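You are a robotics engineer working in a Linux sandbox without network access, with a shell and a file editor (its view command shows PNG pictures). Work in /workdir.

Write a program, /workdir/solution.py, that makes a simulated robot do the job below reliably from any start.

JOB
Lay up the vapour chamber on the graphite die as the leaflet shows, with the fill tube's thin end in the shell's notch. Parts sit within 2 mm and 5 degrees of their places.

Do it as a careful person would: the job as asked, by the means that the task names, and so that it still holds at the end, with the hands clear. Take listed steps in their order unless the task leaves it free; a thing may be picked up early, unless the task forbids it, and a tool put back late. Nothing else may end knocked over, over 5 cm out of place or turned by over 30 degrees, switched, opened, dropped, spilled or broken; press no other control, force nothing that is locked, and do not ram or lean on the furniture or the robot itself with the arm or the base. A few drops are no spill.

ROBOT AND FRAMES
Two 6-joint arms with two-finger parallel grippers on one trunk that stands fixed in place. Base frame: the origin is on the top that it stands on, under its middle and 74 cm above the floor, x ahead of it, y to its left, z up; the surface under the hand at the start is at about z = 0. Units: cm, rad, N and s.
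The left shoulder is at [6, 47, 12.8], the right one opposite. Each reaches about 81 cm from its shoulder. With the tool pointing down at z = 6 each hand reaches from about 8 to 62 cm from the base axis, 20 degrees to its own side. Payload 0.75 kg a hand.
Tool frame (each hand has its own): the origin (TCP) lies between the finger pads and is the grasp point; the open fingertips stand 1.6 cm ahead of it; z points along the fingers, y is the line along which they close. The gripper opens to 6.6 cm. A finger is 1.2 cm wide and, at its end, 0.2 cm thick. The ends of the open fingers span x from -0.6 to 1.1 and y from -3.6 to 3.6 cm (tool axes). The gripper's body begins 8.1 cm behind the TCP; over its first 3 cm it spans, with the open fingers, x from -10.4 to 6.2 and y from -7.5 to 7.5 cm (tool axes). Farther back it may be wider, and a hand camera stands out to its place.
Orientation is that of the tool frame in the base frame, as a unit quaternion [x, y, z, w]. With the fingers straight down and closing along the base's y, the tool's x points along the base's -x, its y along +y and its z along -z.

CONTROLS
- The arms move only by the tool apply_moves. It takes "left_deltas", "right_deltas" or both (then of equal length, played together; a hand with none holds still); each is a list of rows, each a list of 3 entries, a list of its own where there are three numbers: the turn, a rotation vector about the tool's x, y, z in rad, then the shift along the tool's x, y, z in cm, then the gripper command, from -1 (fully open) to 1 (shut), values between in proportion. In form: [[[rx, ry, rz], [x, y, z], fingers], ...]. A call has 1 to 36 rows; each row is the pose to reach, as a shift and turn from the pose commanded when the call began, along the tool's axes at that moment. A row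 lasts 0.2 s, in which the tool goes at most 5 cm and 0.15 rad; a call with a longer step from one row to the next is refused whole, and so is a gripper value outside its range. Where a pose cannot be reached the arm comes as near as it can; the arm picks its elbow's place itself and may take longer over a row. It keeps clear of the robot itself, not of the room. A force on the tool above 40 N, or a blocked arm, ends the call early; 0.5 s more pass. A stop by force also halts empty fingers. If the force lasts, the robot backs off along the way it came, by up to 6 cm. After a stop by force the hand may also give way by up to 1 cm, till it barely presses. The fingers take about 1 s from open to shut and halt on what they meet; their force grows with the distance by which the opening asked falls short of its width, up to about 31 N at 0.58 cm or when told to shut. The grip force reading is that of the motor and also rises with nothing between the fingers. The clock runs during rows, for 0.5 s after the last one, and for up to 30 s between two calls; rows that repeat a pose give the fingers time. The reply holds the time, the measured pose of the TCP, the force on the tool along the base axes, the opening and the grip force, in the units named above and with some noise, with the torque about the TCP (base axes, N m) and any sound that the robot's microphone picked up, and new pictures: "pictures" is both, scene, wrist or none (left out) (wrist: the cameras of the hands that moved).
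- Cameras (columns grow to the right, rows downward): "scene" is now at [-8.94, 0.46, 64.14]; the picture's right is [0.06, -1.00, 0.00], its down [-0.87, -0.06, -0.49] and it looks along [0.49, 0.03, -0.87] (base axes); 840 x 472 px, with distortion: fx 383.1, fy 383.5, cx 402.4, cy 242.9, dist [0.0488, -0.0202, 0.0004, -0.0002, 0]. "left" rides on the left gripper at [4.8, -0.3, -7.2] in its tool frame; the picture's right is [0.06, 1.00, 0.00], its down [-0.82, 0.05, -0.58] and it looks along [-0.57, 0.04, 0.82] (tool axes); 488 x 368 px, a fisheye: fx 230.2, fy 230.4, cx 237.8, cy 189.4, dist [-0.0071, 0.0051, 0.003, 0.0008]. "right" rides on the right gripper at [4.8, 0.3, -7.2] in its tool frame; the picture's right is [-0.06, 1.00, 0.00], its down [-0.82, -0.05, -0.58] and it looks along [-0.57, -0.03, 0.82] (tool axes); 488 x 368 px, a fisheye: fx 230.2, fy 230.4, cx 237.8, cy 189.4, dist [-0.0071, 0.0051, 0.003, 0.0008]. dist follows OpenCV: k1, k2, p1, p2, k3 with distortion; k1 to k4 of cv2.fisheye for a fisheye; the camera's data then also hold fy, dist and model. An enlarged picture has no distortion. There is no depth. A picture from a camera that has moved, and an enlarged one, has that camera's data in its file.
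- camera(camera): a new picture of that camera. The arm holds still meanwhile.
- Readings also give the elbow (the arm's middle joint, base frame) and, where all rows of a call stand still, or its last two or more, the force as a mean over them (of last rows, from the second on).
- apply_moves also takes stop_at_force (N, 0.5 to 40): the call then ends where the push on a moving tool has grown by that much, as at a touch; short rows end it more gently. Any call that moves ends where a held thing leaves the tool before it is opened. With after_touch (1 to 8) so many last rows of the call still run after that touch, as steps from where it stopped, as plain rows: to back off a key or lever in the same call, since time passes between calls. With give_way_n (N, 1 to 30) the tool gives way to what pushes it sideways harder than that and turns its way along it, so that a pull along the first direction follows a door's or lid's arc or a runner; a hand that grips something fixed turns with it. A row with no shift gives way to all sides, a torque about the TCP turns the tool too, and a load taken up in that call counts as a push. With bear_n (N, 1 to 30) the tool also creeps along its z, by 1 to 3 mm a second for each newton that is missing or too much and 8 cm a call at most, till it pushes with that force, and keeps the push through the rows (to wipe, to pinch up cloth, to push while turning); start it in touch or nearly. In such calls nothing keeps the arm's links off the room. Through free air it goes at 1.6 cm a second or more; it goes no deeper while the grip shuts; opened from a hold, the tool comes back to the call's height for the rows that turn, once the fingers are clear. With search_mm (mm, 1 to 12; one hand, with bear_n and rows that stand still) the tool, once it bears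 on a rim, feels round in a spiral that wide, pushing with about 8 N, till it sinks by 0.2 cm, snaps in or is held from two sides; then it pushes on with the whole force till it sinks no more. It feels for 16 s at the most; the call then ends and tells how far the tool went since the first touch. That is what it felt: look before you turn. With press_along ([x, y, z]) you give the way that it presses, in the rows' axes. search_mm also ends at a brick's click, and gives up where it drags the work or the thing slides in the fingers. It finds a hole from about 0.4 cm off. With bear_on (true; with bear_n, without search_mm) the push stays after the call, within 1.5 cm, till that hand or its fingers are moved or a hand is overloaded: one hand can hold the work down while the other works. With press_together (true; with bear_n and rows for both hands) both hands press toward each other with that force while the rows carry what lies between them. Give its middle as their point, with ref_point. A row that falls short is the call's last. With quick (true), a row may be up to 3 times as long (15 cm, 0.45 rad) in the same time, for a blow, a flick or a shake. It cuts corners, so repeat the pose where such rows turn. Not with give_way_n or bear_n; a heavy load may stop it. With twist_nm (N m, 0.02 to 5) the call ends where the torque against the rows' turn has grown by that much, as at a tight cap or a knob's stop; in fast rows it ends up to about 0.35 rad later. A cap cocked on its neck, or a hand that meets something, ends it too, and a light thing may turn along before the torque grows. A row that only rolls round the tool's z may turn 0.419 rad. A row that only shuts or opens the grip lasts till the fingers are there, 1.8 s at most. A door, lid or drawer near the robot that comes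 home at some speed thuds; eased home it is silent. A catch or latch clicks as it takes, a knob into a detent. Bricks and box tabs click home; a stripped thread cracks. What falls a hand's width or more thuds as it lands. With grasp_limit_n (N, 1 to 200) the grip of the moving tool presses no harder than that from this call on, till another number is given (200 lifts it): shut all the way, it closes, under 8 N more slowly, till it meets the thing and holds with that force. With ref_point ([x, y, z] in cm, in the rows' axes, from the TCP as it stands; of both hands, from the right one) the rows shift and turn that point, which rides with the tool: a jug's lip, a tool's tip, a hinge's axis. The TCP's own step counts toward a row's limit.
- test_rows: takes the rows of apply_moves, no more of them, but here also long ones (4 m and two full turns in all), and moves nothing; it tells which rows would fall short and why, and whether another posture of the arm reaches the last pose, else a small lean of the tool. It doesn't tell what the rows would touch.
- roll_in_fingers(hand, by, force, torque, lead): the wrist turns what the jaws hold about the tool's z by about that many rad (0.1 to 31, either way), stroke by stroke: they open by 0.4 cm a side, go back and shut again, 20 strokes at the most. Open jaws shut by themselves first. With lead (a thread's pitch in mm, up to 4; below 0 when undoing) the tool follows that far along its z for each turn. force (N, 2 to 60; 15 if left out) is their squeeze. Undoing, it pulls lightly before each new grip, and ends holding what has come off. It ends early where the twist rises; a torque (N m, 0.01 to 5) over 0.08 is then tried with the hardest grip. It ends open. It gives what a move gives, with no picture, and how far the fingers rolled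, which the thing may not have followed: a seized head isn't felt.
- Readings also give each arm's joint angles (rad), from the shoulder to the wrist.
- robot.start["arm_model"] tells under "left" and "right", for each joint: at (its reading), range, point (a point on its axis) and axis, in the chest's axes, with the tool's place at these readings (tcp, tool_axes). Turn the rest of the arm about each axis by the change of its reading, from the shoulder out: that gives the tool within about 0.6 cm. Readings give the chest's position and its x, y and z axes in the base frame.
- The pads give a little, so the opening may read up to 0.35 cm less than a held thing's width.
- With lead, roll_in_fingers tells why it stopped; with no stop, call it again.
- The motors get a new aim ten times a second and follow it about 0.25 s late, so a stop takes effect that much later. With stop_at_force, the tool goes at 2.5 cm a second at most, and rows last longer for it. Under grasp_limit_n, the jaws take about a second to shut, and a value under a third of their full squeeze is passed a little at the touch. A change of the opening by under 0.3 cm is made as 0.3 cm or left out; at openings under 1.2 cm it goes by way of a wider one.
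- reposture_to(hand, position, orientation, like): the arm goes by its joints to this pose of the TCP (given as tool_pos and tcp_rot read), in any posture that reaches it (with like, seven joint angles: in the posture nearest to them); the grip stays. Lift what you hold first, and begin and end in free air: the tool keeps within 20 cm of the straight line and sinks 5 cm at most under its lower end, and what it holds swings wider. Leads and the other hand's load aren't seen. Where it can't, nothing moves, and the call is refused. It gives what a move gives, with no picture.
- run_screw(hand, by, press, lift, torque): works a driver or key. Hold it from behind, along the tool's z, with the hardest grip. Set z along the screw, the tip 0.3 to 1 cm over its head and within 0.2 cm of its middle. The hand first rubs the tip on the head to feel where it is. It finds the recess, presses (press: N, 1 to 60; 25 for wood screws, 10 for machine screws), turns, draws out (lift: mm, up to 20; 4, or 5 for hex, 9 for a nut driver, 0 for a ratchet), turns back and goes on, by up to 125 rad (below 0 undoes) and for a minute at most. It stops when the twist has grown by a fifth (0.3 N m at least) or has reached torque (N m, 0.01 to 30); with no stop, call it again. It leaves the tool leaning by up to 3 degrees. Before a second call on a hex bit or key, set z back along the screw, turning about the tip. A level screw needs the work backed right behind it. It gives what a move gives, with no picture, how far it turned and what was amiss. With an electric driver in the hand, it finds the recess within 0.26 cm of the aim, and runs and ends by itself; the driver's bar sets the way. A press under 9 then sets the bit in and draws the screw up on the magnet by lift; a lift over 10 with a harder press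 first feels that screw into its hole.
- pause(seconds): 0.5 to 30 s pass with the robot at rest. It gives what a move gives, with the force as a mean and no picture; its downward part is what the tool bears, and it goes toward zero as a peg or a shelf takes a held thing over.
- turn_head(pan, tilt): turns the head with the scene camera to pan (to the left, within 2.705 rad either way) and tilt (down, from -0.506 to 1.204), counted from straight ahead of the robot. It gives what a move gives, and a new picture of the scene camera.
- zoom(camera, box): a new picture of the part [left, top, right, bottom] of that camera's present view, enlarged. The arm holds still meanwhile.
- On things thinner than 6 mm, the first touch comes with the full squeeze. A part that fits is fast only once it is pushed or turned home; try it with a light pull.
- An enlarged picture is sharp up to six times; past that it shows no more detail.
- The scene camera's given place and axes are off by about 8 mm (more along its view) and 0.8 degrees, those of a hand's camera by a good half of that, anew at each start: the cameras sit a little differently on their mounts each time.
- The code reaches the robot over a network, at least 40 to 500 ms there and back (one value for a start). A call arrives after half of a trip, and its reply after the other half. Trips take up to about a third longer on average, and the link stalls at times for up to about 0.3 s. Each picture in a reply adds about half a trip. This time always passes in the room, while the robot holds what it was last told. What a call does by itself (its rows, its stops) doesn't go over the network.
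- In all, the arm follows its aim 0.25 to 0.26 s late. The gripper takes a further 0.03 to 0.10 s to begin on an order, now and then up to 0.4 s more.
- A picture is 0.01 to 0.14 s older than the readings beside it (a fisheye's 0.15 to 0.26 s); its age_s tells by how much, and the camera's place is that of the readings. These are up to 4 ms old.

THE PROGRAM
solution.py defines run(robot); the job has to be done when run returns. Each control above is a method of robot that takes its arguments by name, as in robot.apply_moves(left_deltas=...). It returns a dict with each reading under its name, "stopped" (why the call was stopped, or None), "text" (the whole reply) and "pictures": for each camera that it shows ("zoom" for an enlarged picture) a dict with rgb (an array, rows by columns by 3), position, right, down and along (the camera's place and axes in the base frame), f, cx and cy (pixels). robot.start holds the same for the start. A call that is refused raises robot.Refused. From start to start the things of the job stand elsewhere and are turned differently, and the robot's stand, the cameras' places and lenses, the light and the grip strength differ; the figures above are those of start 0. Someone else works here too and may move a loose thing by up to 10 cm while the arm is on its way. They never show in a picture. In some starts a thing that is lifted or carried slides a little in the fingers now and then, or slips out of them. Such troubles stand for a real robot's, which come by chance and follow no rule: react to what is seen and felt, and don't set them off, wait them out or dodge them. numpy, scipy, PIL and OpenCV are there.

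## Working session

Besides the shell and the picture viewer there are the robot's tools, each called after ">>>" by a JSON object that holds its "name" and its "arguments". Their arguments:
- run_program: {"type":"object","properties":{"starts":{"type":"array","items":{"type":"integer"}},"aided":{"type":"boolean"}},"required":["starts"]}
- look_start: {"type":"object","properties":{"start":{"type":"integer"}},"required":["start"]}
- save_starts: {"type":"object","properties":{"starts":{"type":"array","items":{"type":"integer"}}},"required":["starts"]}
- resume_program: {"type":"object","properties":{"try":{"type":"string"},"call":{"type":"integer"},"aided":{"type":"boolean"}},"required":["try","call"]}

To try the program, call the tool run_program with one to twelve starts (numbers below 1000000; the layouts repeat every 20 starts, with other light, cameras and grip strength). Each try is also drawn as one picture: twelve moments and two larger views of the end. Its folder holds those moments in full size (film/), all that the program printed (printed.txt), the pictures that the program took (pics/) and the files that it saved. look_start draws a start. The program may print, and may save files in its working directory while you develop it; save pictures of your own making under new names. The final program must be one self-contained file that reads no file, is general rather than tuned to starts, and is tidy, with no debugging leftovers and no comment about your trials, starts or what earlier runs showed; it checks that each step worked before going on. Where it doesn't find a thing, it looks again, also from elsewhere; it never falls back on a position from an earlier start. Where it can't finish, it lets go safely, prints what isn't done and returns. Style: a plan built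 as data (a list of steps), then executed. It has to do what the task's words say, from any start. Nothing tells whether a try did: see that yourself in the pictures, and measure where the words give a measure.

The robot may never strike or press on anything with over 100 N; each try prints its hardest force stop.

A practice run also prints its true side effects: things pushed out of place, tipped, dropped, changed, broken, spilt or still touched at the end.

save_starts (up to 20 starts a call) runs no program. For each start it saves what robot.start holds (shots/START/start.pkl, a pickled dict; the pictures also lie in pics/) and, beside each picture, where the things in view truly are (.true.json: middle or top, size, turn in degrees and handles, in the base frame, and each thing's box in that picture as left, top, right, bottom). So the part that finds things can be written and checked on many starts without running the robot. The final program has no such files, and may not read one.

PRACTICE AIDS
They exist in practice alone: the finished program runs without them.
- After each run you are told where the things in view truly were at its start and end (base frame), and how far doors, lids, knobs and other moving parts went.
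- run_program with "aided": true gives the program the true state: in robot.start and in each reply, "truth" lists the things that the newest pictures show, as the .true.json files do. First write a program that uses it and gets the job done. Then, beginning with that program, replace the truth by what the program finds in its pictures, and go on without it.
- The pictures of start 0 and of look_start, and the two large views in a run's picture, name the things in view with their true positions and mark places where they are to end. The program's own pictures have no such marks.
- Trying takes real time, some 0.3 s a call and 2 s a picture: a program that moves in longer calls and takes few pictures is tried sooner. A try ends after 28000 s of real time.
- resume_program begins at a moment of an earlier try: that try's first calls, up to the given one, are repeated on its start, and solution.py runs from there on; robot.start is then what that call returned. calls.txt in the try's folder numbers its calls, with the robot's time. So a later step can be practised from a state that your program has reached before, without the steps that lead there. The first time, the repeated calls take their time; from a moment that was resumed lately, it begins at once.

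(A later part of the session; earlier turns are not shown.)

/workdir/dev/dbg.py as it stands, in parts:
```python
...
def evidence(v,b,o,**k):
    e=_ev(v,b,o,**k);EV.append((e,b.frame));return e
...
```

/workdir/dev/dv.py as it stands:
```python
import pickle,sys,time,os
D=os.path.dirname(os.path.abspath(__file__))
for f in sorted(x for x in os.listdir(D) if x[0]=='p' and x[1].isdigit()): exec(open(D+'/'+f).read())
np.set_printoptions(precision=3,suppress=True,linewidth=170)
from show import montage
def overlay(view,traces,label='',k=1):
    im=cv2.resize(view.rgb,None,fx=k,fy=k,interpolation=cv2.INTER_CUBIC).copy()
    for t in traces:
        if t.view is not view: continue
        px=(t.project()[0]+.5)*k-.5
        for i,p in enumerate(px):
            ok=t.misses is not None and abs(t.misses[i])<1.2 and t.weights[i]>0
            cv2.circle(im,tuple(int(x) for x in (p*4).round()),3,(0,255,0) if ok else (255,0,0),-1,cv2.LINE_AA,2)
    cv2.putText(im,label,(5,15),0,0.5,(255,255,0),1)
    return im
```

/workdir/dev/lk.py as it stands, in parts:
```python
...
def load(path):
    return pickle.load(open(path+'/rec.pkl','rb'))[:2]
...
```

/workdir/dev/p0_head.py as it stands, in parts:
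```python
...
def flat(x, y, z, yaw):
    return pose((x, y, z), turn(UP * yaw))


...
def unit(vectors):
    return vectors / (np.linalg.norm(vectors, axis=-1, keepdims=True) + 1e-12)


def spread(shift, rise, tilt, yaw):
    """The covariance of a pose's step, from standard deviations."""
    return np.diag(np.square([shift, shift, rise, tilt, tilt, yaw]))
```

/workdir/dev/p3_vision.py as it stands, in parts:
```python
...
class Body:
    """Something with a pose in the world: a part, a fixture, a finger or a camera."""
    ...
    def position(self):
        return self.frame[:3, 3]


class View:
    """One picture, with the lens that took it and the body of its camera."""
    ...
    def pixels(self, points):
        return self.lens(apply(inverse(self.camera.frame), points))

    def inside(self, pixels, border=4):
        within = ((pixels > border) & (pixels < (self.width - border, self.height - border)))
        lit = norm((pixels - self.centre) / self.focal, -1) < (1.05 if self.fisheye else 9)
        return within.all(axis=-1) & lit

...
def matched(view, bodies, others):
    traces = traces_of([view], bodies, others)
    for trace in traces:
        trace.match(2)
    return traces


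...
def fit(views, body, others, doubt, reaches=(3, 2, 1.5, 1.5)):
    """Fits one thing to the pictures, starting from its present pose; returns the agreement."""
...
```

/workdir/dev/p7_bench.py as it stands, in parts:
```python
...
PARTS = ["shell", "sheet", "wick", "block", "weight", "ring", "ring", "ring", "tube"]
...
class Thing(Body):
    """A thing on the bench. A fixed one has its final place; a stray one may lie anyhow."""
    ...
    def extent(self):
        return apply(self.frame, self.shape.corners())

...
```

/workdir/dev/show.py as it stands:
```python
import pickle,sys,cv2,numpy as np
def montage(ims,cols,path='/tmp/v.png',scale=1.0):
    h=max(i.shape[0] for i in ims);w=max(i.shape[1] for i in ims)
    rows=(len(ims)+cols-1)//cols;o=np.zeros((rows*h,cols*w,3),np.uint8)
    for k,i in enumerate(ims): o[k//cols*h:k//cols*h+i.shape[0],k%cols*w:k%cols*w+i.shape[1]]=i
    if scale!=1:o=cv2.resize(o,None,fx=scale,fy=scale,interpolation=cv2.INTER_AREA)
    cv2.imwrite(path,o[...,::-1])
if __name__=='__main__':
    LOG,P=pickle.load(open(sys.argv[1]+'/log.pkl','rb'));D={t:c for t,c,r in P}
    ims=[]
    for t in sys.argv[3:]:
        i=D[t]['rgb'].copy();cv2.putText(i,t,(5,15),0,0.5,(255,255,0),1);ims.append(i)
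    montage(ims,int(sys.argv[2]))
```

View /workdir/runs/022_start31/film.png

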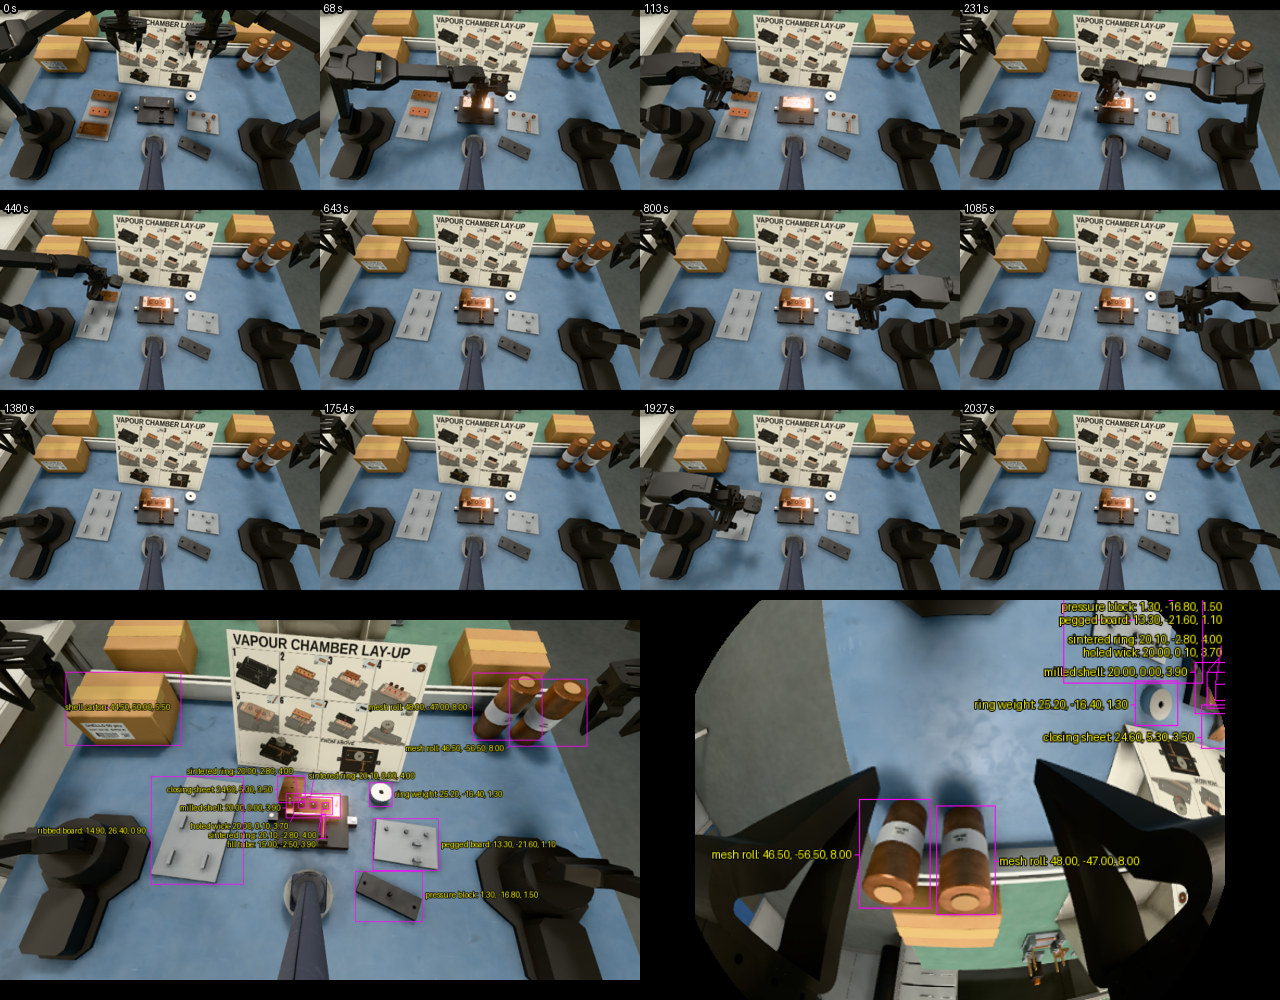

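```bash
cd /workdir/dev; export OMP_NUM_THREADS=1 OPENBLAS_NUM_THREADS=1; cat sv.py pic.py; awk '/PLACE closing/{p=1} p{print} /PICK sheet/{if(p&&++n==2)exit}' ../runs/022_start31/printed.txt | cut -c1-200
```

```text
from dv import *
import glob
REC,LOOKS,SURV=pickle.load(open(glob.glob('../runs/'+sys.argv[1]+'*')[0]+'/rec.pkl','rb'))
S=SURV[int(sys.argv[2])];eye=Body('scene',None,S['eye']);things=[Thing(n,f) for n,f,x in S['things']]
ims=[]
for i in range(S['call']+1,S['end']+1):
    if REC[i][2].get('pictures'):
        v=View(list(REC[i][2]['pictures'].values())[0],eye);tr=traces_of([v],things,things)
        for t in tr:t.match(2)
        ims.append(overlay(v,[] if 'raw' in sys.argv else tr,str(i)))
montage(ims,min(3,len(ims)))
from dv import *
import glob
REC=pickle.load(open(glob.glob('../runs/'+sys.argv[1]+'*')[0]+'/rec.pkl','rb'))[0];ims=[]
for a in sys.argv[2:]:
    i=int(a)
    while not REC[i][2].get('pictures'): i+=1
    im=list(REC[i][2]['pictures'].values())[0]['rgb'].copy();cv2.putText(im,str(i),(5,15),0,0.5,(255,255,0),1);ims.append(im)
montage(ims,min(3,len(ims)))
[345 447] PLACE closing sheet on the pins [20.09  0.81  4.2 ]
[346 449]    shift 7.53 [-0.4  1.4 75.4] mm [-0.1 -0.1  0.1] deg F [0.2, 1.0, -7.0]
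[350 453] look l [13.34  3.52  9.23] innov [-0.5 -0.4  0.6] mm [ 0.1 -0.1  0. ] deg  die:0.54 shel:0.66 shee:0.68 ring:0.59 wick:0.74 hold [-0.06 -0.   -0.2 ] d [ 0.1 -0.  -0.1] mm [0.1 0.1 0.1] deg M
[352 459] STOPPED stopped in row 5 (left hand): the held thing left the tool; the commanded pose is now the measured one
closing sheet on the pins: stopped in row 5 (left hand): the held thing left the tool; the commanded pose is now the measured one
[352 459] RECOVER {'keep_hold': True}
[353 460] LET GO None
[355 462]    grip 1.1 -> 1.09 0.0 [ 0.6 -0.8  3.3] mm [-0.3 -0.1 -0. ] deg
[356 464]    shift 2.50 [ 0.1 -2.  35.6] mm [-1.2 -0.2  0.1] deg F [0.2, 0.4, -6.0]
[358 466]    grip 6.6 -> 6.59 0.0 [-0.2 -0.6  3.9] mm [-0.5 -0.1 -0.1] deg
[367 472]    cand h 1.5 [12. 31. -9. 11.] 0.90@[22.9  6.4] 0.77@[21.4  2.8] 0.59@[18.8  2.9] 0.59@[21.5 -0.2]
[367 472]    fit sheet [22.61  6.41  1.73] yaw 176 tilt 5 0.029
[368 472]    fit sheet [20.37  3.14  3.46] yaw 90 tilt 8 -0.117
[368 472]    cand h 5.0 [11. 29. -8. 11.] 0.84@[19.6  2.6] 0.76@[20.9  6. ] 0.63@[19.6 -1. ] 0.52@[17.6  0.9]
[368 472]    fit sheet [19.81  2.67  4.57] yaw 91 tilt 1 -0.223
[368 472]    fit sheet [22.64  6.4   1.71] yaw -4 tilt 5 0.012
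[368 472]    fit sheet [20.58 -1.25  3.39] yaw 91 tilt 8 -0.077
[369 472]    cand h 0.8 [  8.  20. -28. -14.] 0.27@[ 10.9 -21.4] 0.26@[ 11.7 -25.1] 0.26@[ 14.4 -25.3] 0.26@[ 16.1 -20.6]
[369 472]    fit sheet [ 11.14 -21.88  -0.12] yaw 85 tilt 1 0.083
[370 472]    fit sheet [ 11.41 -24.43   2.4 ] yaw 173 tilt 5 -0.285
[370 472]    fit sheet [ 13.61 -24.47   2.8 ] yaw 174 tilt 2 -0.195
[370 472]    fit sheet [ 16.13 -20.3    0.57] yaw 84 tilt 3 -0.166
[371 472]    cand h 0.8 [ 1. 29. 18. 37.] 0.32@[ 4.6 25.9] 0.29@[24.2 25. ] 0.28@[ 8.  22.8] 0.28@[ 4.7 29.1]
[372 472]    fit sheet [ 4.52 26.7  -0.06] yaw 86 tilt 1 -0.011
[373 472]    fit sheet [23.83 25.07  1.53] yaw 88 tilt 5 -0.157
[374 472]    fit sheet [ 7.94 22.9   0.11] yaw 176 tilt 1 0.107
[375 472]    fit sheet [ 4.5  28.89  1.41] yaw 85 tilt 10 -0.109
[375 472]    cand h 1.8 [-12  68 -58  58] 0.79@[22.8  6.4] 0.73@[21.6  2.8] 0.57@[  1.4 -16. ] 0.57@[19.  3.]
[375 472]    fit sheet [22.56  6.41  1.78] yaw 176 tilt 6 0.002
[375 472]    fit sheet [20.37  3.07  3.42] yaw 90 tilt 6 -0.133
[375 472]    fit sheet [18.36  3.05  3.21] yaw 90 tilt 5 -0.097
[375 472]   thing die [20.09  0.81  0.  ] -89.1 tilt 0  fixed
[375 472]   thing ribbed board [14.53 27.12 -0.  ] 86.4 tilt 0  
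[375 472]   thing pegged board [ 13.66 -21.07   0.01] 84.9 tilt 0  
[375 472]   thing shell [20.12  0.8   3.4 ] -89.1 tilt 0 STRAY fixed
[375 472]   thing block [  1.61 -16.32   0.02] 68.0 tilt 0  
[375 472]   thing weight [ 25.58 -15.6    0.01] 0.0 tilt 0  
[375 472]   thing ring [20.06  3.54  3.8 ] -111.6 tilt 0 STRAY fixed
[375 472]   thing ring [20.13  0.74  3.8 ] -111.6 tilt 0 STRAY fixed
[375 472]   thing ring [20.18 -1.99  3.8 ] -111.6 tilt 0 STRAY fixed
[375 472]   thing tube [15.14 -1.82  3.91] -89.1 tilt 0 STRAY fixed
[375 472]   thing wick [20.04  0.94  3.6 ] 90.6 tilt 0 STRAY fixed
[375 472]   thing sheet [ 7.94 22.9   0.11] 175.9 tilt 1 STRAY 
[375 472] PICK sheet left cost 6.76 tips [ 0.    0.   -0.14] [ 0.  0. -1.] at [ 7.94 22.9   0.11] tilt 1 STRAY
[379 544]    fit sheet [ 7.58 23.28  2.39] yaw -179 tilt 23 -0.077
[379 544] look l [ 7.89 22.57 12.04] innov [ 0.2 -2.5  0.1] mm [-0.5  0.1 -0. ] deg   6.8s
closing sheet on the pins: the sheet is not where it was
[379 544] RECOVER {'keep_hold': True}
[390 554]    cand h 0.8 [ 1. 29. 18. 37.] 0.32@[ 4.6 25.9] 0.29@[24.  24.7] 0.28@[ 4.7 29.1] 0.28@[ 8.  22.8]
[391 554]    fit sheet [ 4.04 25.98  2.9 ] yaw 87 tilt 6 -0.055
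[392 554]    fit sheet [24.7  25.42 -0.14] yaw 87 tilt 1 -0.006
[392 554]    fit sheet [ 4.39 28.58  2.13] yaw 85 tilt 11 -0.084
[392 554]    fit sheet [ 7.84 22.74  0.58] yaw 176 tilt 1 -0.047
[393 554]    cand h 1.5 [12. 31. -9. 11.] 0.90@[22.8  6.4] 0.77@[21.4  2.8] 0.59@[18.8  2.9] 0.59@[21.4 -0.2]
[393 554]    fit sheet [22.31  6.31  4.21] yaw 178 tilt 32 0.018
[394 554]    fit sheet [20.36  3.1   3.46] yaw 90 tilt 6 -0.12
[394 554]    cand h 5.0 [11. 29. -8. 11.] 0.84@[19.7  2.6] 0.76@[20.9  6. ] 0.63@[19.6 -1. ] 0.52@[17.6  0.9]
[394 554]    fit sheet [20.36  3.15  3.47] yaw 90 tilt 8 -0.122
[394 554]    fit sheet [22.55  6.41  1.77] yaw -4 tilt 5 0.014
[394 554]    fit sheet [20.57 -1.29  3.4 ] yaw 92 tilt 7 -0.061
[395 554]    cand h 0.8 [  8.  20. -28. -14.] 0.27@[ 10.9 -21.4] 0.26@[ 11.7 -25.1] 0.26@[ 14.4 -25.3] 0.26@[ 16.1 -20.6]
[395 554]    fit sheet [ 11.14 -21.75  -0.05] yaw 85 tilt 2 0.099
[396 554]    fit sheet [ 11.06 -24.2    2.91] yaw 174 tilt 2 -0.271
[396 554]    fit sheet [ 13.6  -24.46   2.82] yaw 174 tilt 2 -0.185
[396 554]    fit sheet [ 14.07 -19.43   5.7 ] yaw 81 tilt 17 -0.147
[396 554]    cand h 1.8 [-12  68 -58  58] 0.80@[22.8  6.4] 0.73@[21.6  2.8] 0.57@[  1.4 -16. ] 0.57@[19.  3.]
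[396 554]    fit sheet [22.27  6.22  4.45] yaw 178 tilt 18 0.006
[396 554]    fit sheet [20.37  3.07  3.43] yaw 90 tilt 6 -0.136
[396 554]    fit sheet [18.38  3.05  3.19] yaw 90 tilt 4 -0.094
[396 554]   thing die [20.09  0.81  0.  ] -89.1 tilt 0  fixed
[396 554]   thing ribbed board [14.54 27.12 -0.  ] 86.4 tilt 0  
[396 554]   thing pegged board [ 13.67 -21.07   0.  ] 84.9 tilt 0  
[396 554]   thing shell [20.12  0.8   3.4 ] -89.1 tilt 0 STRAY fixed
[396 554]   thing block [  1.61 -16.32   0.03] 68.0 tilt 0  
[396 554]   thing weight [ 25.58 -15.6    0.01] 0.0 tilt 0  
[396 554]   thing ring [20.06  3.54  3.8 ] -111.6 tilt 0 STRAY fixed
[396 554]   thing ring [20.13  0.74  3.8 ] -111.6 tilt 0 STRAY fixed
[396 554]   thing ring [20.18 -1.99  3.8 ] -111.6 tilt 0 STRAY fixed
[396 554]   thing tube [15.14 -1.82  3.91] -89.1 tilt 0 STRAY fixed
[396 554]   thing wick [20.04  0.94  3.6 ] 90.6 tilt 0 STRAY fixed
[396 554]   thing sheet [ 11.14 -21.75  -0.05] 85.4 tilt 2 STRAY 
[396 554] PICK sheet right cost 7.10 tips [ 0.    0.   -0.14] [ 0.  0. -1.] at [ 11.14 -21.75  -0.05] tilt 2 STRAY
```

```bash
cd /workdir/dev; export OMP_NUM_THREADS=1 OPENBLAS_NUM_THREADS=1; python pic.py 022_start31 360 367 368; cp /tmp/v.png /tmp/v1.png; grep -n "" ../runs/022_start20/printed.txt | sed -n 1,50p | cut -c1-170; python sv.py 022_start20 0 raw
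```

```text
1:[5 8] calib left True cam from tips [ 4.74 -0.06 -8.85] [-2.   1.1  2.3] mm [ 0.3 -0.1  0.2] deg
2:[6 8] calib right True cam from tips [ 4.36  0.58 -8.38] [-1.6  2.9 -3.3] mm [ 0.1  0.4 -0.2] deg
3:[7 8]    fit die [20.49  6.18  0.  ] yaw 90 tilt 0 0.084
4:[7 8]    fit die [25.52  5.83  0.  ] yaw -90 tilt 0 0.27
5:[7 8]    fit ribbed board [12.55 26.11 -0.  ] yaw 86 tilt 0 0.269
6:[7 8]    fit pegged board [ 18.59 -22.67  -0.  ] yaw 84 tilt 0 0.209
7:[7 8]    fit pegged board [ 18.58 -22.68   0.  ] yaw -96 tilt 0 0.167
8:[11 8]    fit shell [ 2.87 25.53  1.8 ] yaw 86 tilt 0 0.053
9:[11 8]    fit shell [ 2.87 25.53  1.8 ] yaw -94 tilt 0 0.06
10:[12 8]    fit shell [19.67 24.06  1.8 ] yaw 86 tilt 0 -0.015
11:[12 8]    fit shell [19.67 24.06  1.8 ] yaw -94 tilt 0 -0.021
12:[12 8]    fit sheet [ 2.93 25.6   1.8 ] yaw 86 tilt 0 -0.001
13:[12 8]    fit sheet [19.91 24.18  1.8 ] yaw 86 tilt 0 0.234
14:[13 8]    fit wick [11.38 24.87  1.8 ] yaw 86 tilt 0 0.173
15:[14 8]    fit block [  4.61 -12.59   0.  ] yaw 106 tilt 0 0.315
16:[15 8]    fit weight [ 29.36 -12.38   0.  ] yaw 0 tilt 0 0.356
17:[15 8]    fit ring [ 20.32 -18.96   1.8 ] yaw -0 tilt 0 0.431
18:[15 8]    fit ring [ 19.91 -23.46   1.8 ] yaw 0 tilt 0 0.426
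19:[15 8]    fit ring [ 19.5  -27.96   1.8 ] yaw -0 tilt 0 0.444
20:[15 8]    fit ring [ 20.32 -18.96   1.8 ] yaw -0 tilt 0 0.431
21:[15 8]    fit ring [ 19.91 -23.46   1.8 ] yaw 0 tilt 0 0.426
22:[15 8]    fit ring [ 19.91 -23.46   1.8 ] yaw 0 tilt 0 0.426
23:[15 8]    fit tube [ 15.37 -25.38   2.2 ] yaw 85 tilt 0 0.221
24:[15 8]    fit tube [ 15.45 -25.39   2.2 ] yaw -95 tilt 0 0.464
25:[15 8]   thing die [24.07  5.16  0.02] -89.8 tilt 0  fixed
26:[15 8]   thing ribbed board [11.29 24.98 -0.  ] 86.1 tilt 0  
27:[15 8]   thing pegged board [ 17.3  -23.23  -0.01] 84.8 tilt 0  
28:[15 8]   thing sheet [19.91 24.18  1.8 ] 86.1 tilt 0  
29:[15 8]   thing wick [11.38 24.87  1.8 ] 86.1 tilt 0  
30:[15 8]   thing block [  4.61 -12.59   0.  ] 106.5 tilt 0  
31:[15 8]   thing weight [ 29.36 -12.38   0.  ] 0.0 tilt 0  
32:[15 8]   thing ring [ 19.5  -27.96   1.8 ] -0.0 tilt 0  
33:[15 8]   thing ring [ 20.32 -18.96   1.8 ] -0.0 tilt 0  
34:[15 8]   thing ring [ 19.91 -23.46   1.8 ] 0.0 tilt 0  
35:[15 8]   thing tube [ 15.45 -25.39   2.2 ] -95.0 tilt 0  
36:[15 8] SCAN shell 12 -33
37:[19 26] look r [ 11.68 -33.63  11.49] innov [-2.5 -6.1 -3.4] mm [-2.  -0.6  1.8] deg   4.2s
38:[21 26]    cand h 0.0 [  1  23 -44 -22] 0.32@[ 17.8 -28.1] 0.26@[ 11.  -27.3] 0.26@[ 13.9 -27.7] 0.24@[ 15.  -23.8]
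39:[22 26]    fit shell [ 18.13 -27.55   0.  ] yaw 175 tilt 0 -0.069
40:[22 26]    fit shell [ 18.13 -27.55   0.  ] yaw -5 tilt 0 -0.073
41:[23 26]    fit shell [ 11.65 -27.66  -0.  ] yaw 9 tilt 0 -0.239
42:[24 26]    fit shell [ 11.35 -27.67  -0.  ] yaw -170 tilt 0 -0.239
43:[25 26]    fit shell [ 14.59 -27.2    0.  ] yaw 175 tilt 0 -0.131
44:[26 26]    fit shell [ 14.7 -27.2   0. ] yaw -5 tilt 0 -0.129
45:[27 26]    fit shell [ 14.57 -23.87   0.  ] yaw 85 tilt 0 -0.185
46:[27 26]    fit shell [ 14.57 -23.87   0.  ] yaw -95 tilt 0 -0.186
47:[28 26]    cand h 1.8 [  1  23 -44 -22] 0.37@[ 18.3 -28. ] 0.31@[ 13.2 -27.5] 0.25@[ 15.1 -24.6] 0.25@[ 14.  -31.2]
48:[29 26]    fit shell [ 18.12 -28.2    1.8 ] yaw 175 tilt 0 -0.114
49:[30 26]    fit shell [ 18.12 -28.19   1.8 ] yaw -5 tilt 0 -0.103
50:[31 26]    fit shell [ 13.44 -27.76   1.8 ] yaw 175 tilt 0 -0.192
```

View /tmp/v1.png

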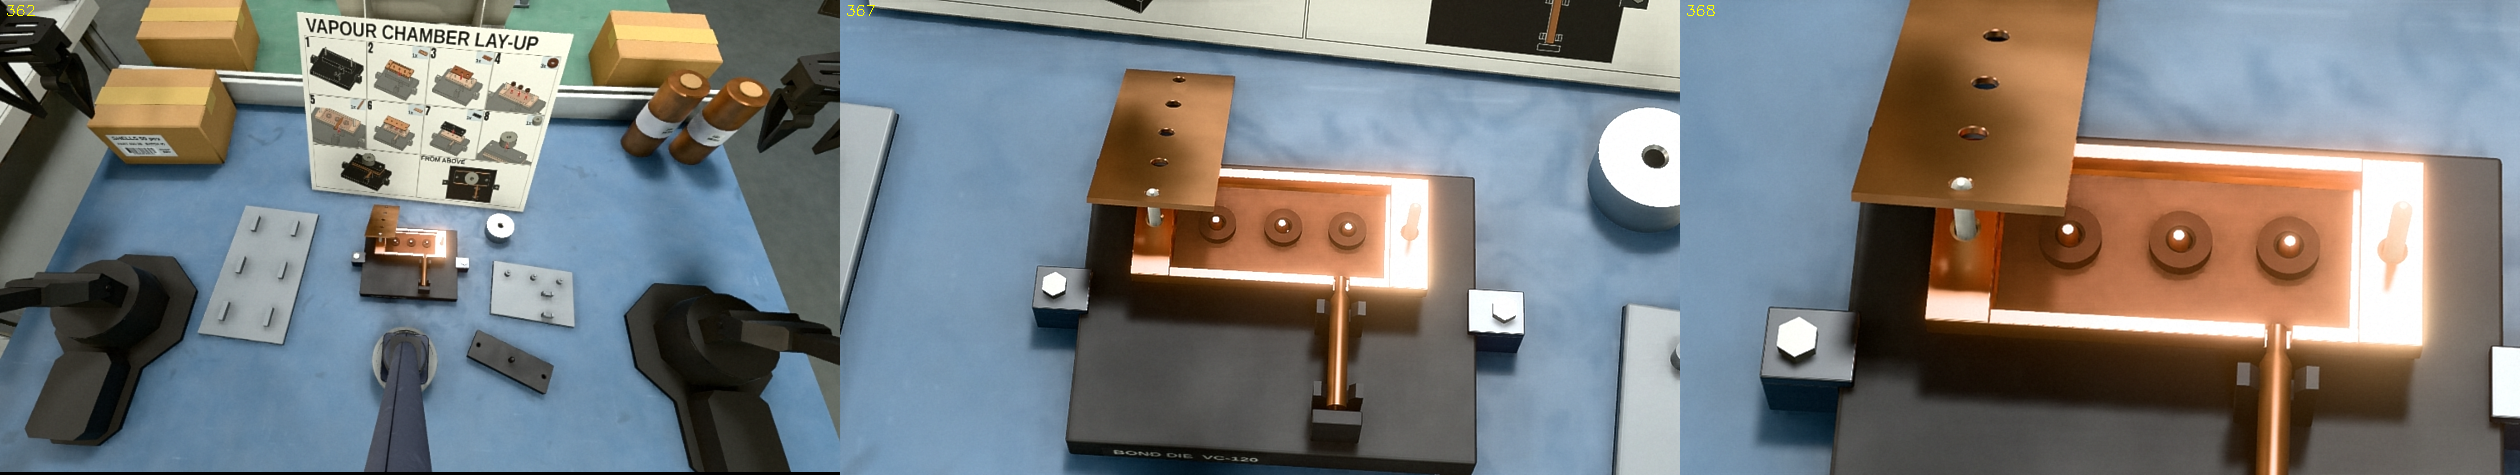

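```bash
cd /workdir/dev; export OMP_NUM_THREADS=1 OPENBLAS_NUM_THREADS=1; python pic.py 022_start20 7 11 12; cp /tmp/v.png /tmp/v1.png; awk '/PLACE fill/{p=1} p{print} /PICK sheet.*STRAY/{if(p)exit}' ../runs/022_start21/printed.txt | grep -v "  thing\|cand \|   fit" | sed -E 's/innov \[[^]]*\] mm \[[^]]*\] deg//' | cut -c1-220
```

```text
[336 472] PLACE fill tube in the forks and the notch [30.46  2.38  3.92]
[337 474]    shift 7.15 [ 0.   2.3 72.7] mm [0.3 0.1 0.1] deg F [1.1, -0.9, -5.7]
[341 478] look r [31.98  1.41  8.82]   die:0.31 wick:0.20 tube:0.62 shel:0.66 hold [ 0.35  0.   -0.56] d [-0.1  0.  -0. ] mm [-0.   0.4 -0. ] deg MISS [18.7 -9.8 54.6] mm [ 0.8 -0.4 -0.2] deg 5.4s
[343 483]    stroke [-0.   0.7 -0.7] mm [-0.1 -0.1 -0.1] deg
[346 484] look r [30.09  2.4   5.05]   die:0.09 wick:0.44 tube:0.64 shel:0.66 hold [ 0.37  0.   -0.6 ] d [ 0.1 -0.  -0.4] mm [0.  0.4 0.3] deg MISS [-0.   0.2 17.2] mm [-0.2 -0.2 -0.3] deg 6.4s
[347 488]    stroke [-0.2 -0.8  0.5] mm [-0.1 -0.1 -0.2] deg
[348 490]    stroke [1.2 0.8 0.8] mm [0.1 0.  0.3] deg
[349 491]    stroke [-1.   0.5 -2.1] mm [-0.1  0.1 -0. ] deg
[350 493]    stroke [-0.1  0.8  1.5] mm [0.1 0.  0. ] deg
[351 495]    stroke [-1.8  0.5 -2.1] mm [-0.1  0.  -0. ] deg
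[352 497]    stroke [0.4 1.  1.2] mm [-0.1  0.  -0. ] deg
[353 499]    stroke [-0.4 -1.1  0.6] mm [0.  0.  0.1] deg
[354 501]    stroke [ 1.7 -1.6  0.1] mm [ 0.1 -0.1  0.1] deg
[355 503]    stroke [-1.5  0.2 -0.9] mm [0.1 0.  0.1] deg
[356 505]    stroke [-0.6 -0.   0.7] mm [ 0.  -0.1  0.1] deg
[359 506] look r [30.02  2.38  4.32]   die:0.07 wick:0.44 tube:0.70 shel:0.67 hold [ 0.37  0.   -0.62] d [ 0.   0.  -0.2] mm [0.  0.4 0.1] deg MISS [-0.6 -0.  10.1] mm [ 0.  -0.2 -0.1] deg 5.4s
[360 509]    shift -0.90 [ 1.2  1.5 -5.5] mm [ 0.2 -0.2 -0. ] deg F [-1.4, -3.3, 5.2]
[363 510] look r [30.14  2.51  3.79]   die:0.10 wick:0.48 tube:0.71 shel:0.61 hold [ 0.37  0.01 -0.62] d [ 0.   0.  -0.1] mm [0.  0.4 0.3] deg MISS [0.6 1.3 4.9] mm [ 0.1 -0.8 -0.3] deg 15.1s
[364 516]    wiggle [-0.06 -0.13 -0.54] [ 1.8 -1.5 -3.9] mm [ 0.1 -0.1 -0.2] deg F [5.1, 6.6, -0.4]
[367 518] look r [30.29  2.37  3.41]   die:0.09 wick:0.35 tube:0.71 shel:0.62 hold [ 0.36  0.   -0.62] d [-0.1 -0.1  0.1] mm [-0.  -1.4 -0.4] deg MISS [ 1.9 -0.1  1.1] mm [ 0.2  0.4 -0.1] deg 6.4s
[367 518]   lower True
[367 518] LET GO [30.66  2.37  4.03]
[369 522]    grip 1.8 -> 1.8 0.1 [0.1 0.6 0.3] mm [ 0.1 -0.1  0. ] deg
[370 523]    shift 4.40 [ 0.  -0.6 38. ] mm [-0.4  0.1  0.1] deg F [0.1, 0.5, -5.6]
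[371 524]    shift 0.60 [0.6 0.  2.7] mm [-0.  -0.1 -0. ] deg F [-0.8, -2.5, -4.1]
[373 527]    grip 6.6 -> 6.56 0.0 [0.3 0.8 0.3] mm [ 0.2 -0.1  0. ] deg
[376 529] look r [30.41  2.5   7.47]   die:0.59 wick:0.42 tube:0.19 shel:0.54  4.3s
[376 529] VERIFY tube False | 0.34 [ 1.7  0.2 -0. ] mm [ 0.  -0.  -0.4] deg | 0.36 [ 1.6  0.3 -0.6] mm [-0.   0.2 -0.3] deg
fill tube in the forks and the notch: the tube is not on its seat
[376 529] RECOVER {'keep_hold': True}
[378 534]    shift 4.52 [-0.9 -1.5 44.9] mm [-0.1  0.   0.1] deg F [-9.9, -17.7, -5.3]
[380 536]    shift 0.57 [-0.4 -0.5  4.8] mm [-0.2  0.1  0. ] deg F [-8.1, -18.2, -4.8]
[389 543] PICK tube right cost 0.47 tips [ 0.   -0.35 -0.45] [ 0.  0. -1.] at [30.21  2.37  4.61] tilt 1 STRAY
[393 564] look r [29.56  2.44 12.06]   die:0.40 wick:0.71 shel:0.17 tube:0.60  6.5s
[393 564]       way round own, twin [68.04 32.39]
[395 574] PICK tube left cost 0.58 tips [ 0.   -0.35 -0.45] [ 0.  0. -1.] at [30.55  2.42  4.11] tilt 2 STRAY
[399 579] look l [30.4   2.18 12.07]   die:0.39 wick:0.62 shel:0.16 tube:0.60  6.6s
[399 579]       way round own, twin [70.07 23.43]
[402 584] look l [30.35  2.13 12.07]   die:0.29 wick:0.43 shel:0.51 tube:0.12  6.5s
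[402 584] VERIFY tube False | 0.37 [1.5 0.4 0. ] mm [ 0.  -0.  -0.1] deg | 0.41 [ 1.7  0.4 -0.4] mm [-0.  -1.  -0.1] deg
[402 584]    room 0.62
[406 589] look l [30.46  2.39  7.51]   die:0.51 shel:0.34 tube:0.71  3.3s
[406 589]       way round own, twin [90.62 45.89]
[407 592]    stroke [-1.3 -0.6  1.6] mm [ 0.  -0.3 -0.3] deg
[410 593] look l [30.21  2.4   4.7 ]   die:0.46 shel:0.27 tube:0.70  3.5s
[410 593]       way round own, twin [90.12 41.28]
[411 596]    stroke [ 1.9  0.1 -1.7] mm [-0.1 -0.1  0.1] deg
[412 598]    stroke [-1.7  0.8 -3.4] mm [0.4 0.2 0.1] deg
[413 600]    stroke [-0.2 -0.2  2.2] mm [ 0.1 -0.  -0.1] deg
[414 602]    stroke [-0.8  1.1 -1. ] mm [ 0.1  0.2 -0.1] deg
[416 604]    grip 0.0 -> 0.69 19.9 [-0.1 -1.   0.2] mm [-0.3 -0.   0. ] deg
[416 604] PLACE fill tube in the forks and the notch [30.46  2.38  3.92]
[417 606]    shift 5.40 [ 0.1 -0.7 54.6] mm [ 0.   0.  -0.2] deg F [-0.3, -1.0, -5.8]
[421 608] look l [28.78  1.04  9.21]   die:0.55 wick:0.52 ring:0.47 shel:0.64 tube:0.66 hold [-0.42  0.01 -0.51] d [0.1 0.1 0.3] mm [ 0.   0.2 -0.3] deg MISS [-12.5 -13.3  58. ] mm [-0.3  0.6  0.2] deg 5.2s
[423 613]    stroke [0.7 0.2 2.2] mm [-0.  -0.1  0. ] deg
[426 615] look l [30.13  2.43  5.37]   die:0.51 ring:0.61 shel:0.62 tube:0.65 hold [-0.42  0.01 -0.53] d [ 0.  -0.  -0.1] mm [-0.  -0.1  0.1] deg MISS [ 0.9  0.6 19.7] mm [ 0.   0.  -0.5] deg 4.8s
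[427 618]    stroke [ 0.1 -0.3  0.9] mm [-0.4 -0.  -0.1] deg
[430 620] look l [30.02  2.42  4.36]   die:0.45 ring:0.62 shel:0.56 tube:0.70 hold [-0.42  0.01 -0.53] d [ 0.   0.  -0.1] mm [-0.  0. -0.] deg MISS [-0.2  0.5  9.7] mm [-0.3 -0.   0. ] deg 5.2s
[431 622]    shift -0.90 [ 0.8 -0.8 -9.6] mm [0. 0. 0.] deg F [0.7, -1.1, 6.4]
[434 624] look l [30.09  2.34  3.41]   die:0.43 shel:0.32 tube:0.67 hold [-0.42  0.01 -0.52] d [-0.  -0.   0.1] mm [ 0.   0.1 -0. ] deg MISS [ 0.5 -0.3  0.1] mm [-0.4 -0.1  0.2] deg 4.6s
[434 624]   lower True
[434 624] LET GO [30.51  2.35  3.93]
[436 628]    grip 1.8 -> 1.79 0.1 [ 0.6  0.1 -0.2] mm [ 0.  -0.2 -0. ] deg
[437 630]    shift 4.45 [ 0.6 -0.9 42.3] mm [0.2 0.1 0. ] deg F [0.3, 0.1, -5.1]
[439 632]    grip 6.6 -> 6.6 0.1 [-0.3 -0.2  0.9] mm [-0. -0. -0.] deg
[442 634] look l [30.19  2.24  7.64]   die:0.41 wick:0.54 shel:0.51 tube:0.19  5.0s
[442 634] VERIFY tube True | 0.38 [ 0.5 -0.3  0. ] mm [-0.  -0.   0.3] deg | 0.40 [ 0.9 -0.3 -0.8] mm [-0.  -1.   0.2] deg
[443 637]    shift 4.36 [ 0.8 -1.5 39.2] mm [0.3 0.2 0. ] deg F [0.3, -1.5, -4.8]
[443 637] PICK sheet left cost 0.07 tips [ 0.    0.   -0.14] [ 0.  0. -1.] at [33.96 31.88  1.8 ] tilt 0 
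[447 642] look l [34.   31.95 11.99]   ribb:0.42 shee:0.69  3.0s
[447 642]    room 1.25
[451 645] look l [33.95 31.91  5.17]   ribb:0.41 shee:0.70  3.7s
[452 648]    stroke [-0.4  0.5 -1.2] mm [0.  0.5 0.2] deg
[455 649] look l [33.92 31.98  2.59]   ribb:0.35 shee:0.71  3.4s
[456 652]    stroke [ 0.1 -1.1 -0.4] mm [ 0.2 -0.1 -0. ] deg
[458 655]    grip 0.0 -> 5.18 13.2 [-0.1  0.1 -0.3] mm [ 0.1  0.1 -0.1] deg
[458 655] PLACE closing sheet on the pins [35.45  5.02  4.21]
[459 657]    shift 7.54 [ 0.8 -1.2 76. ] mm [-0.1  0.  -0.3] deg F [-0.8, 0.3, -6.8]
[463 661] look l [29.1   7.21  9.38]   hold [ 0.08  0.   -0.2 ] d [0. 0. 0.] mm [0. 0. 0.] deg MISS [-63.9  21.9  48.7] mm [-7.6 -0.3 -0.8] deg 3.7s
closing sheet on the pins: the sheet does not lie in the fingers as it should
[463 661] RECOVER {'keep_hold': True}
[464 663] STOPPED stopped in row 1 (left hand): the held thing left the tool; the commanded pose is now the measured one
[464 663] recover failed Interrupted('stopped in row 1 (left hand): the held thing left the tool; the commanded pose is now the measured one')
[464 663] RECOVER {'keep_hold': True}
[465 664] LET GO None
[467 666]    grip 1.1 -> 1.1 0.0 [ 0.9 -0.2  2.9] mm [-0.2 -0.2  0. ] deg
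[468 668]    shift 2.50 [-0.2 -0.7 33.5] mm [-0.9 -0.4 -0.1] deg F [-0.5, 0.5, -5.4]
[470 670]    grip 6.6 -> 6.56 0.0 [-0.3 -0.7  3.6] mm [-0.5 -0.1  0. ] deg
[479 676] PICK sheet left cost 1.10 tips [ 0.    0.   -0.14] [ 0.  0. -1.] at [27.24  8.44  3.46] tilt 14 STRAY
```

View /tmp/v1.png

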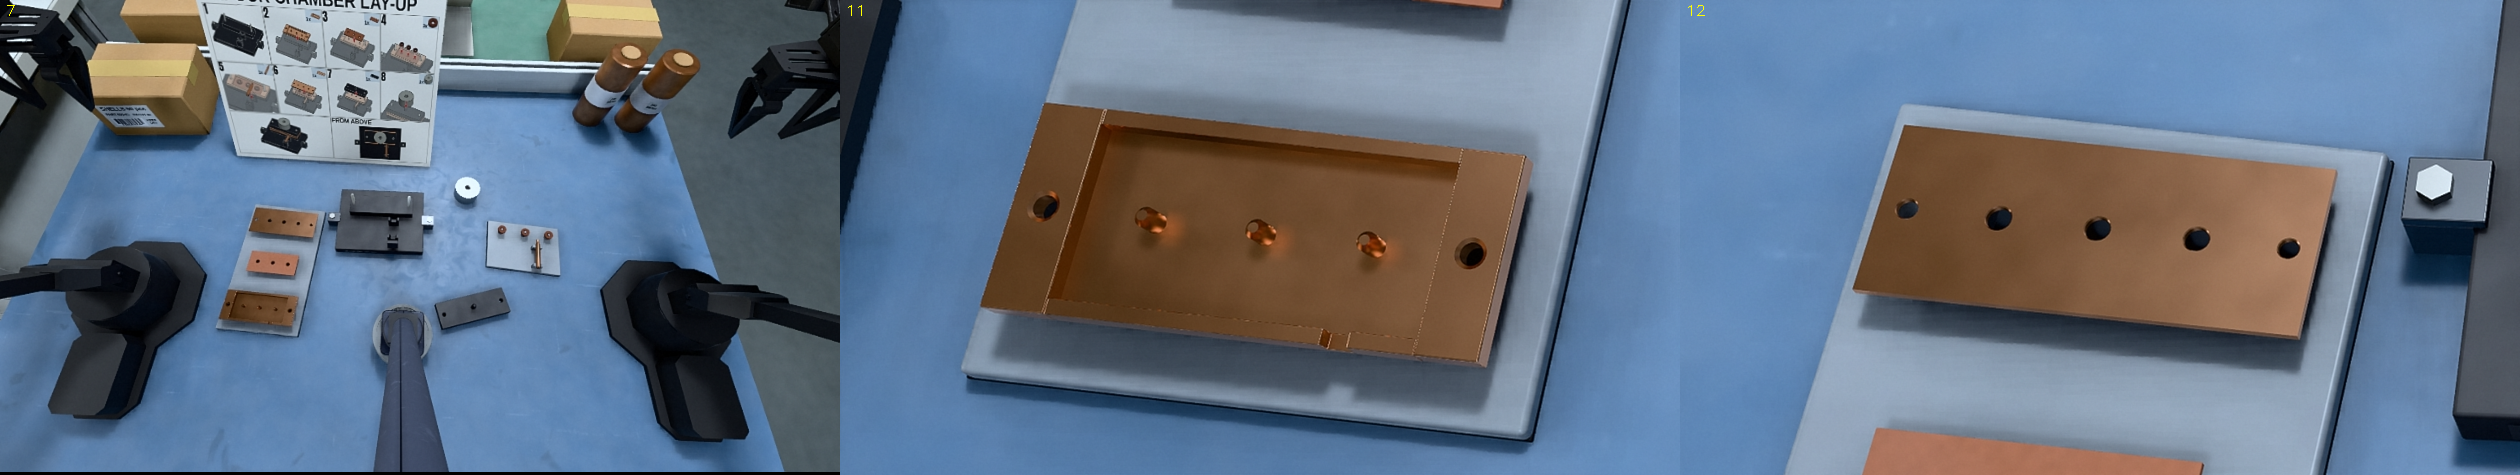

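```bash
cd /workdir/dev; export OMP_NUM_THREADS=1 OPENBLAS_NUM_THREADS=1; cat > u5.py <<'E'
from dv import *
import glob
ims=[]
for d in sorted(glob.glob('../runs/02[12]_*')):
    REC,LOOKS,SURV=pickle.load(open(d+'/rec.pkl','rb'))
    S=SURV[0];eye=Body('scene',None,S['eye']);things=[Thing(n,f) for n,f,x in S['things']]
    if 'start20' in d: things.append(Thing('shell',flat(2.87,25.53,1.8,np.radians(-94))))
    views=[View(list(REC[i][2]['pictures'].values())[0],eye) for i in range(S['call']+1,S['end']+1)][1:]
    out=[]
    for t in things:
        if t.name not in PARTS: continue
        vs=[v for v in views if v.inside(v.pixels(t.extent())).all()];v=max(vs,key=lambda v:v.focal[0]);f0=t.frame
        fit([v],t,things,spread(0.3, 0.01, 0.001, 0.03));e0=evidence(v,t,things)
        if t.name=='shell' and ('start20' in d or 'start21' in d):
            tr=matched(v,things,things);ims.append(overlay(v,tr))
        ray=unit(t.position-eye.position);t.frame=f0
        fit([v],t,things,spread(0.3, 0.01, 0.01, 0.03)+np.pad(0.25*np.outer(ray,ray),(0,3)));e1=evidence(v,t,things)
        if t.name=='shell' and ('start20' in d or 'start21' in d):
            tr=matched(v,things,things);ims.append(overlay(v,tr))
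        out.append('%s %.2f %.2f (%+.2f)'%(t.name[:3],e0,e1,t.position[2]-f0[2,3]));t.frame=f0
    print(d[-7:],' '.join(out))
montage(ims,2)
E
python u5.py
```

```text
start23 she 0.26 0.27 (-0.00) she 0.34 0.32 (+0.05) wic 0.39 0.41 (+0.16) blo 0.39 0.45 (+0.35) wei 0.36 0.44 (+0.45) rin 0.41 0.42 (+0.42) rin 0.40 0.42 (+0.49) rin 0.39 0.42 (+0.46) tub 0.45 0.44 (+0.34)
start24 she 0.31 0.35 (+0.47) she 0.28 0.31 (+0.36) wic 0.32 0.33 (+0.18) blo 0.39 0.47 (+0.62) wei 0.31 0.35 (+0.42) rin 0.44 0.46 (+0.58) rin 0.42 0.46 (+0.59) rin 0.42 0.44 (+0.64) tub 0.44 0.46 (+0.41)
start29 she 0.23 0.25 (+0.23) she 0.39 0.47 (+0.35) wic 0.36 0.40 (+0.26) blo 0.43 0.49 (-0.23) wei 0.26 0.26 (-0.01) rin 0.43 0.43 (+0.01) rin 0.42 0.43 (+0.05) rin 0.41 0.41 (+0.05) tub 0.42 0.43 (-0.04)
start36 she 0.20 0.29 (+0.59) she 0.30 0.38 (+0.58) wic 0.33 0.38 (+0.39) blo 0.45 0.47 (-0.11) wei 0.31 0.33 (+0.38) rin 0.43 0.43 (+0.02) rin 0.43 0.42 (+0.01) rin 0.42 0.42 (+0.03) tub 0.32 0.30 (+0.09)
start20 she 0.19 0.40 (+0.62) wic 0.18 0.28 (+0.50) blo 0.31 0.49 (+0.37) wei 0.36 0.39 (+0.37) rin 0.44 0.44 (+0.29) rin 0.44 0.45 (+0.33) rin 0.43 0.44 (+0.30) tub 0.46 0.48 (+0.06) she 0.06 0.30 (+0.75)
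start21 she 0.25 0.31 (+0.44) she 0.30 0.36 (+0.42) wic 0.37 0.41 (+0.33) blo 0.41 0.51 (+0.26) wei 0.19 0.30 (+0.71) rin 0.42 0.46 (+0.32) rin 0.42 0.44 (+0.35) rin 0.40 0.41 (+0.32) tub 0.44 0.44 (+0.26)
start25 she 0.28 0.32 (-0.20) she 0.39 0.39 (+0.03) wic 0.39 0.40 (-0.12) blo 0.43 0.44 (-0.18) wei 0.41 0.43 (+0.11) rin 0.45 0.44 (+0.11) rin 0.42 0.43 (+0.16) rin 0.41 0.44 (+0.11) tub 0.36 0.36 (-0.09)
start31 she 0.33 0.33 (+0.05) she 0.37 0.38 (+0.10) wic 0.27 0.27 (-0.05) blo 0.45 0.53 (+0.20) wei 0.34 0.41 (+0.37) rin 0.43 0.44 (+0.30) rin 0.43 0.43 (+0.26) rin 0.42 0.44 (+0.32) tub 0.45 0.45 (-0.00)
start37 she 0.30 0.30 (-0.00) she 0.37 0.40 (+0.17) wic 0.25 0.25 (+0.02) blo 0.43 0.46 (-0.34) wei 0.31 0.33 (+0.19) rin 0.44 0.44 (+0.09) rin 0.43 0.43 (+0.10) rin 0.42 0.41 (+0.06) tub 0.45 0.46 (+0.01)
start39 she 0.33 0.34 (+0.16) she 0.40 0.42 (+0.20) wic 0.41 0.41 (-0.02) blo 0.52 0.52 (-0.11) wei 0.42 0.43 (+0.22) rin 0.49 0.49 (+0.26) rin 0.49 0.46 (+0.31) rin 0.46 0.48 (+0.26) tub 0.52 0.53 (+0.09)
```

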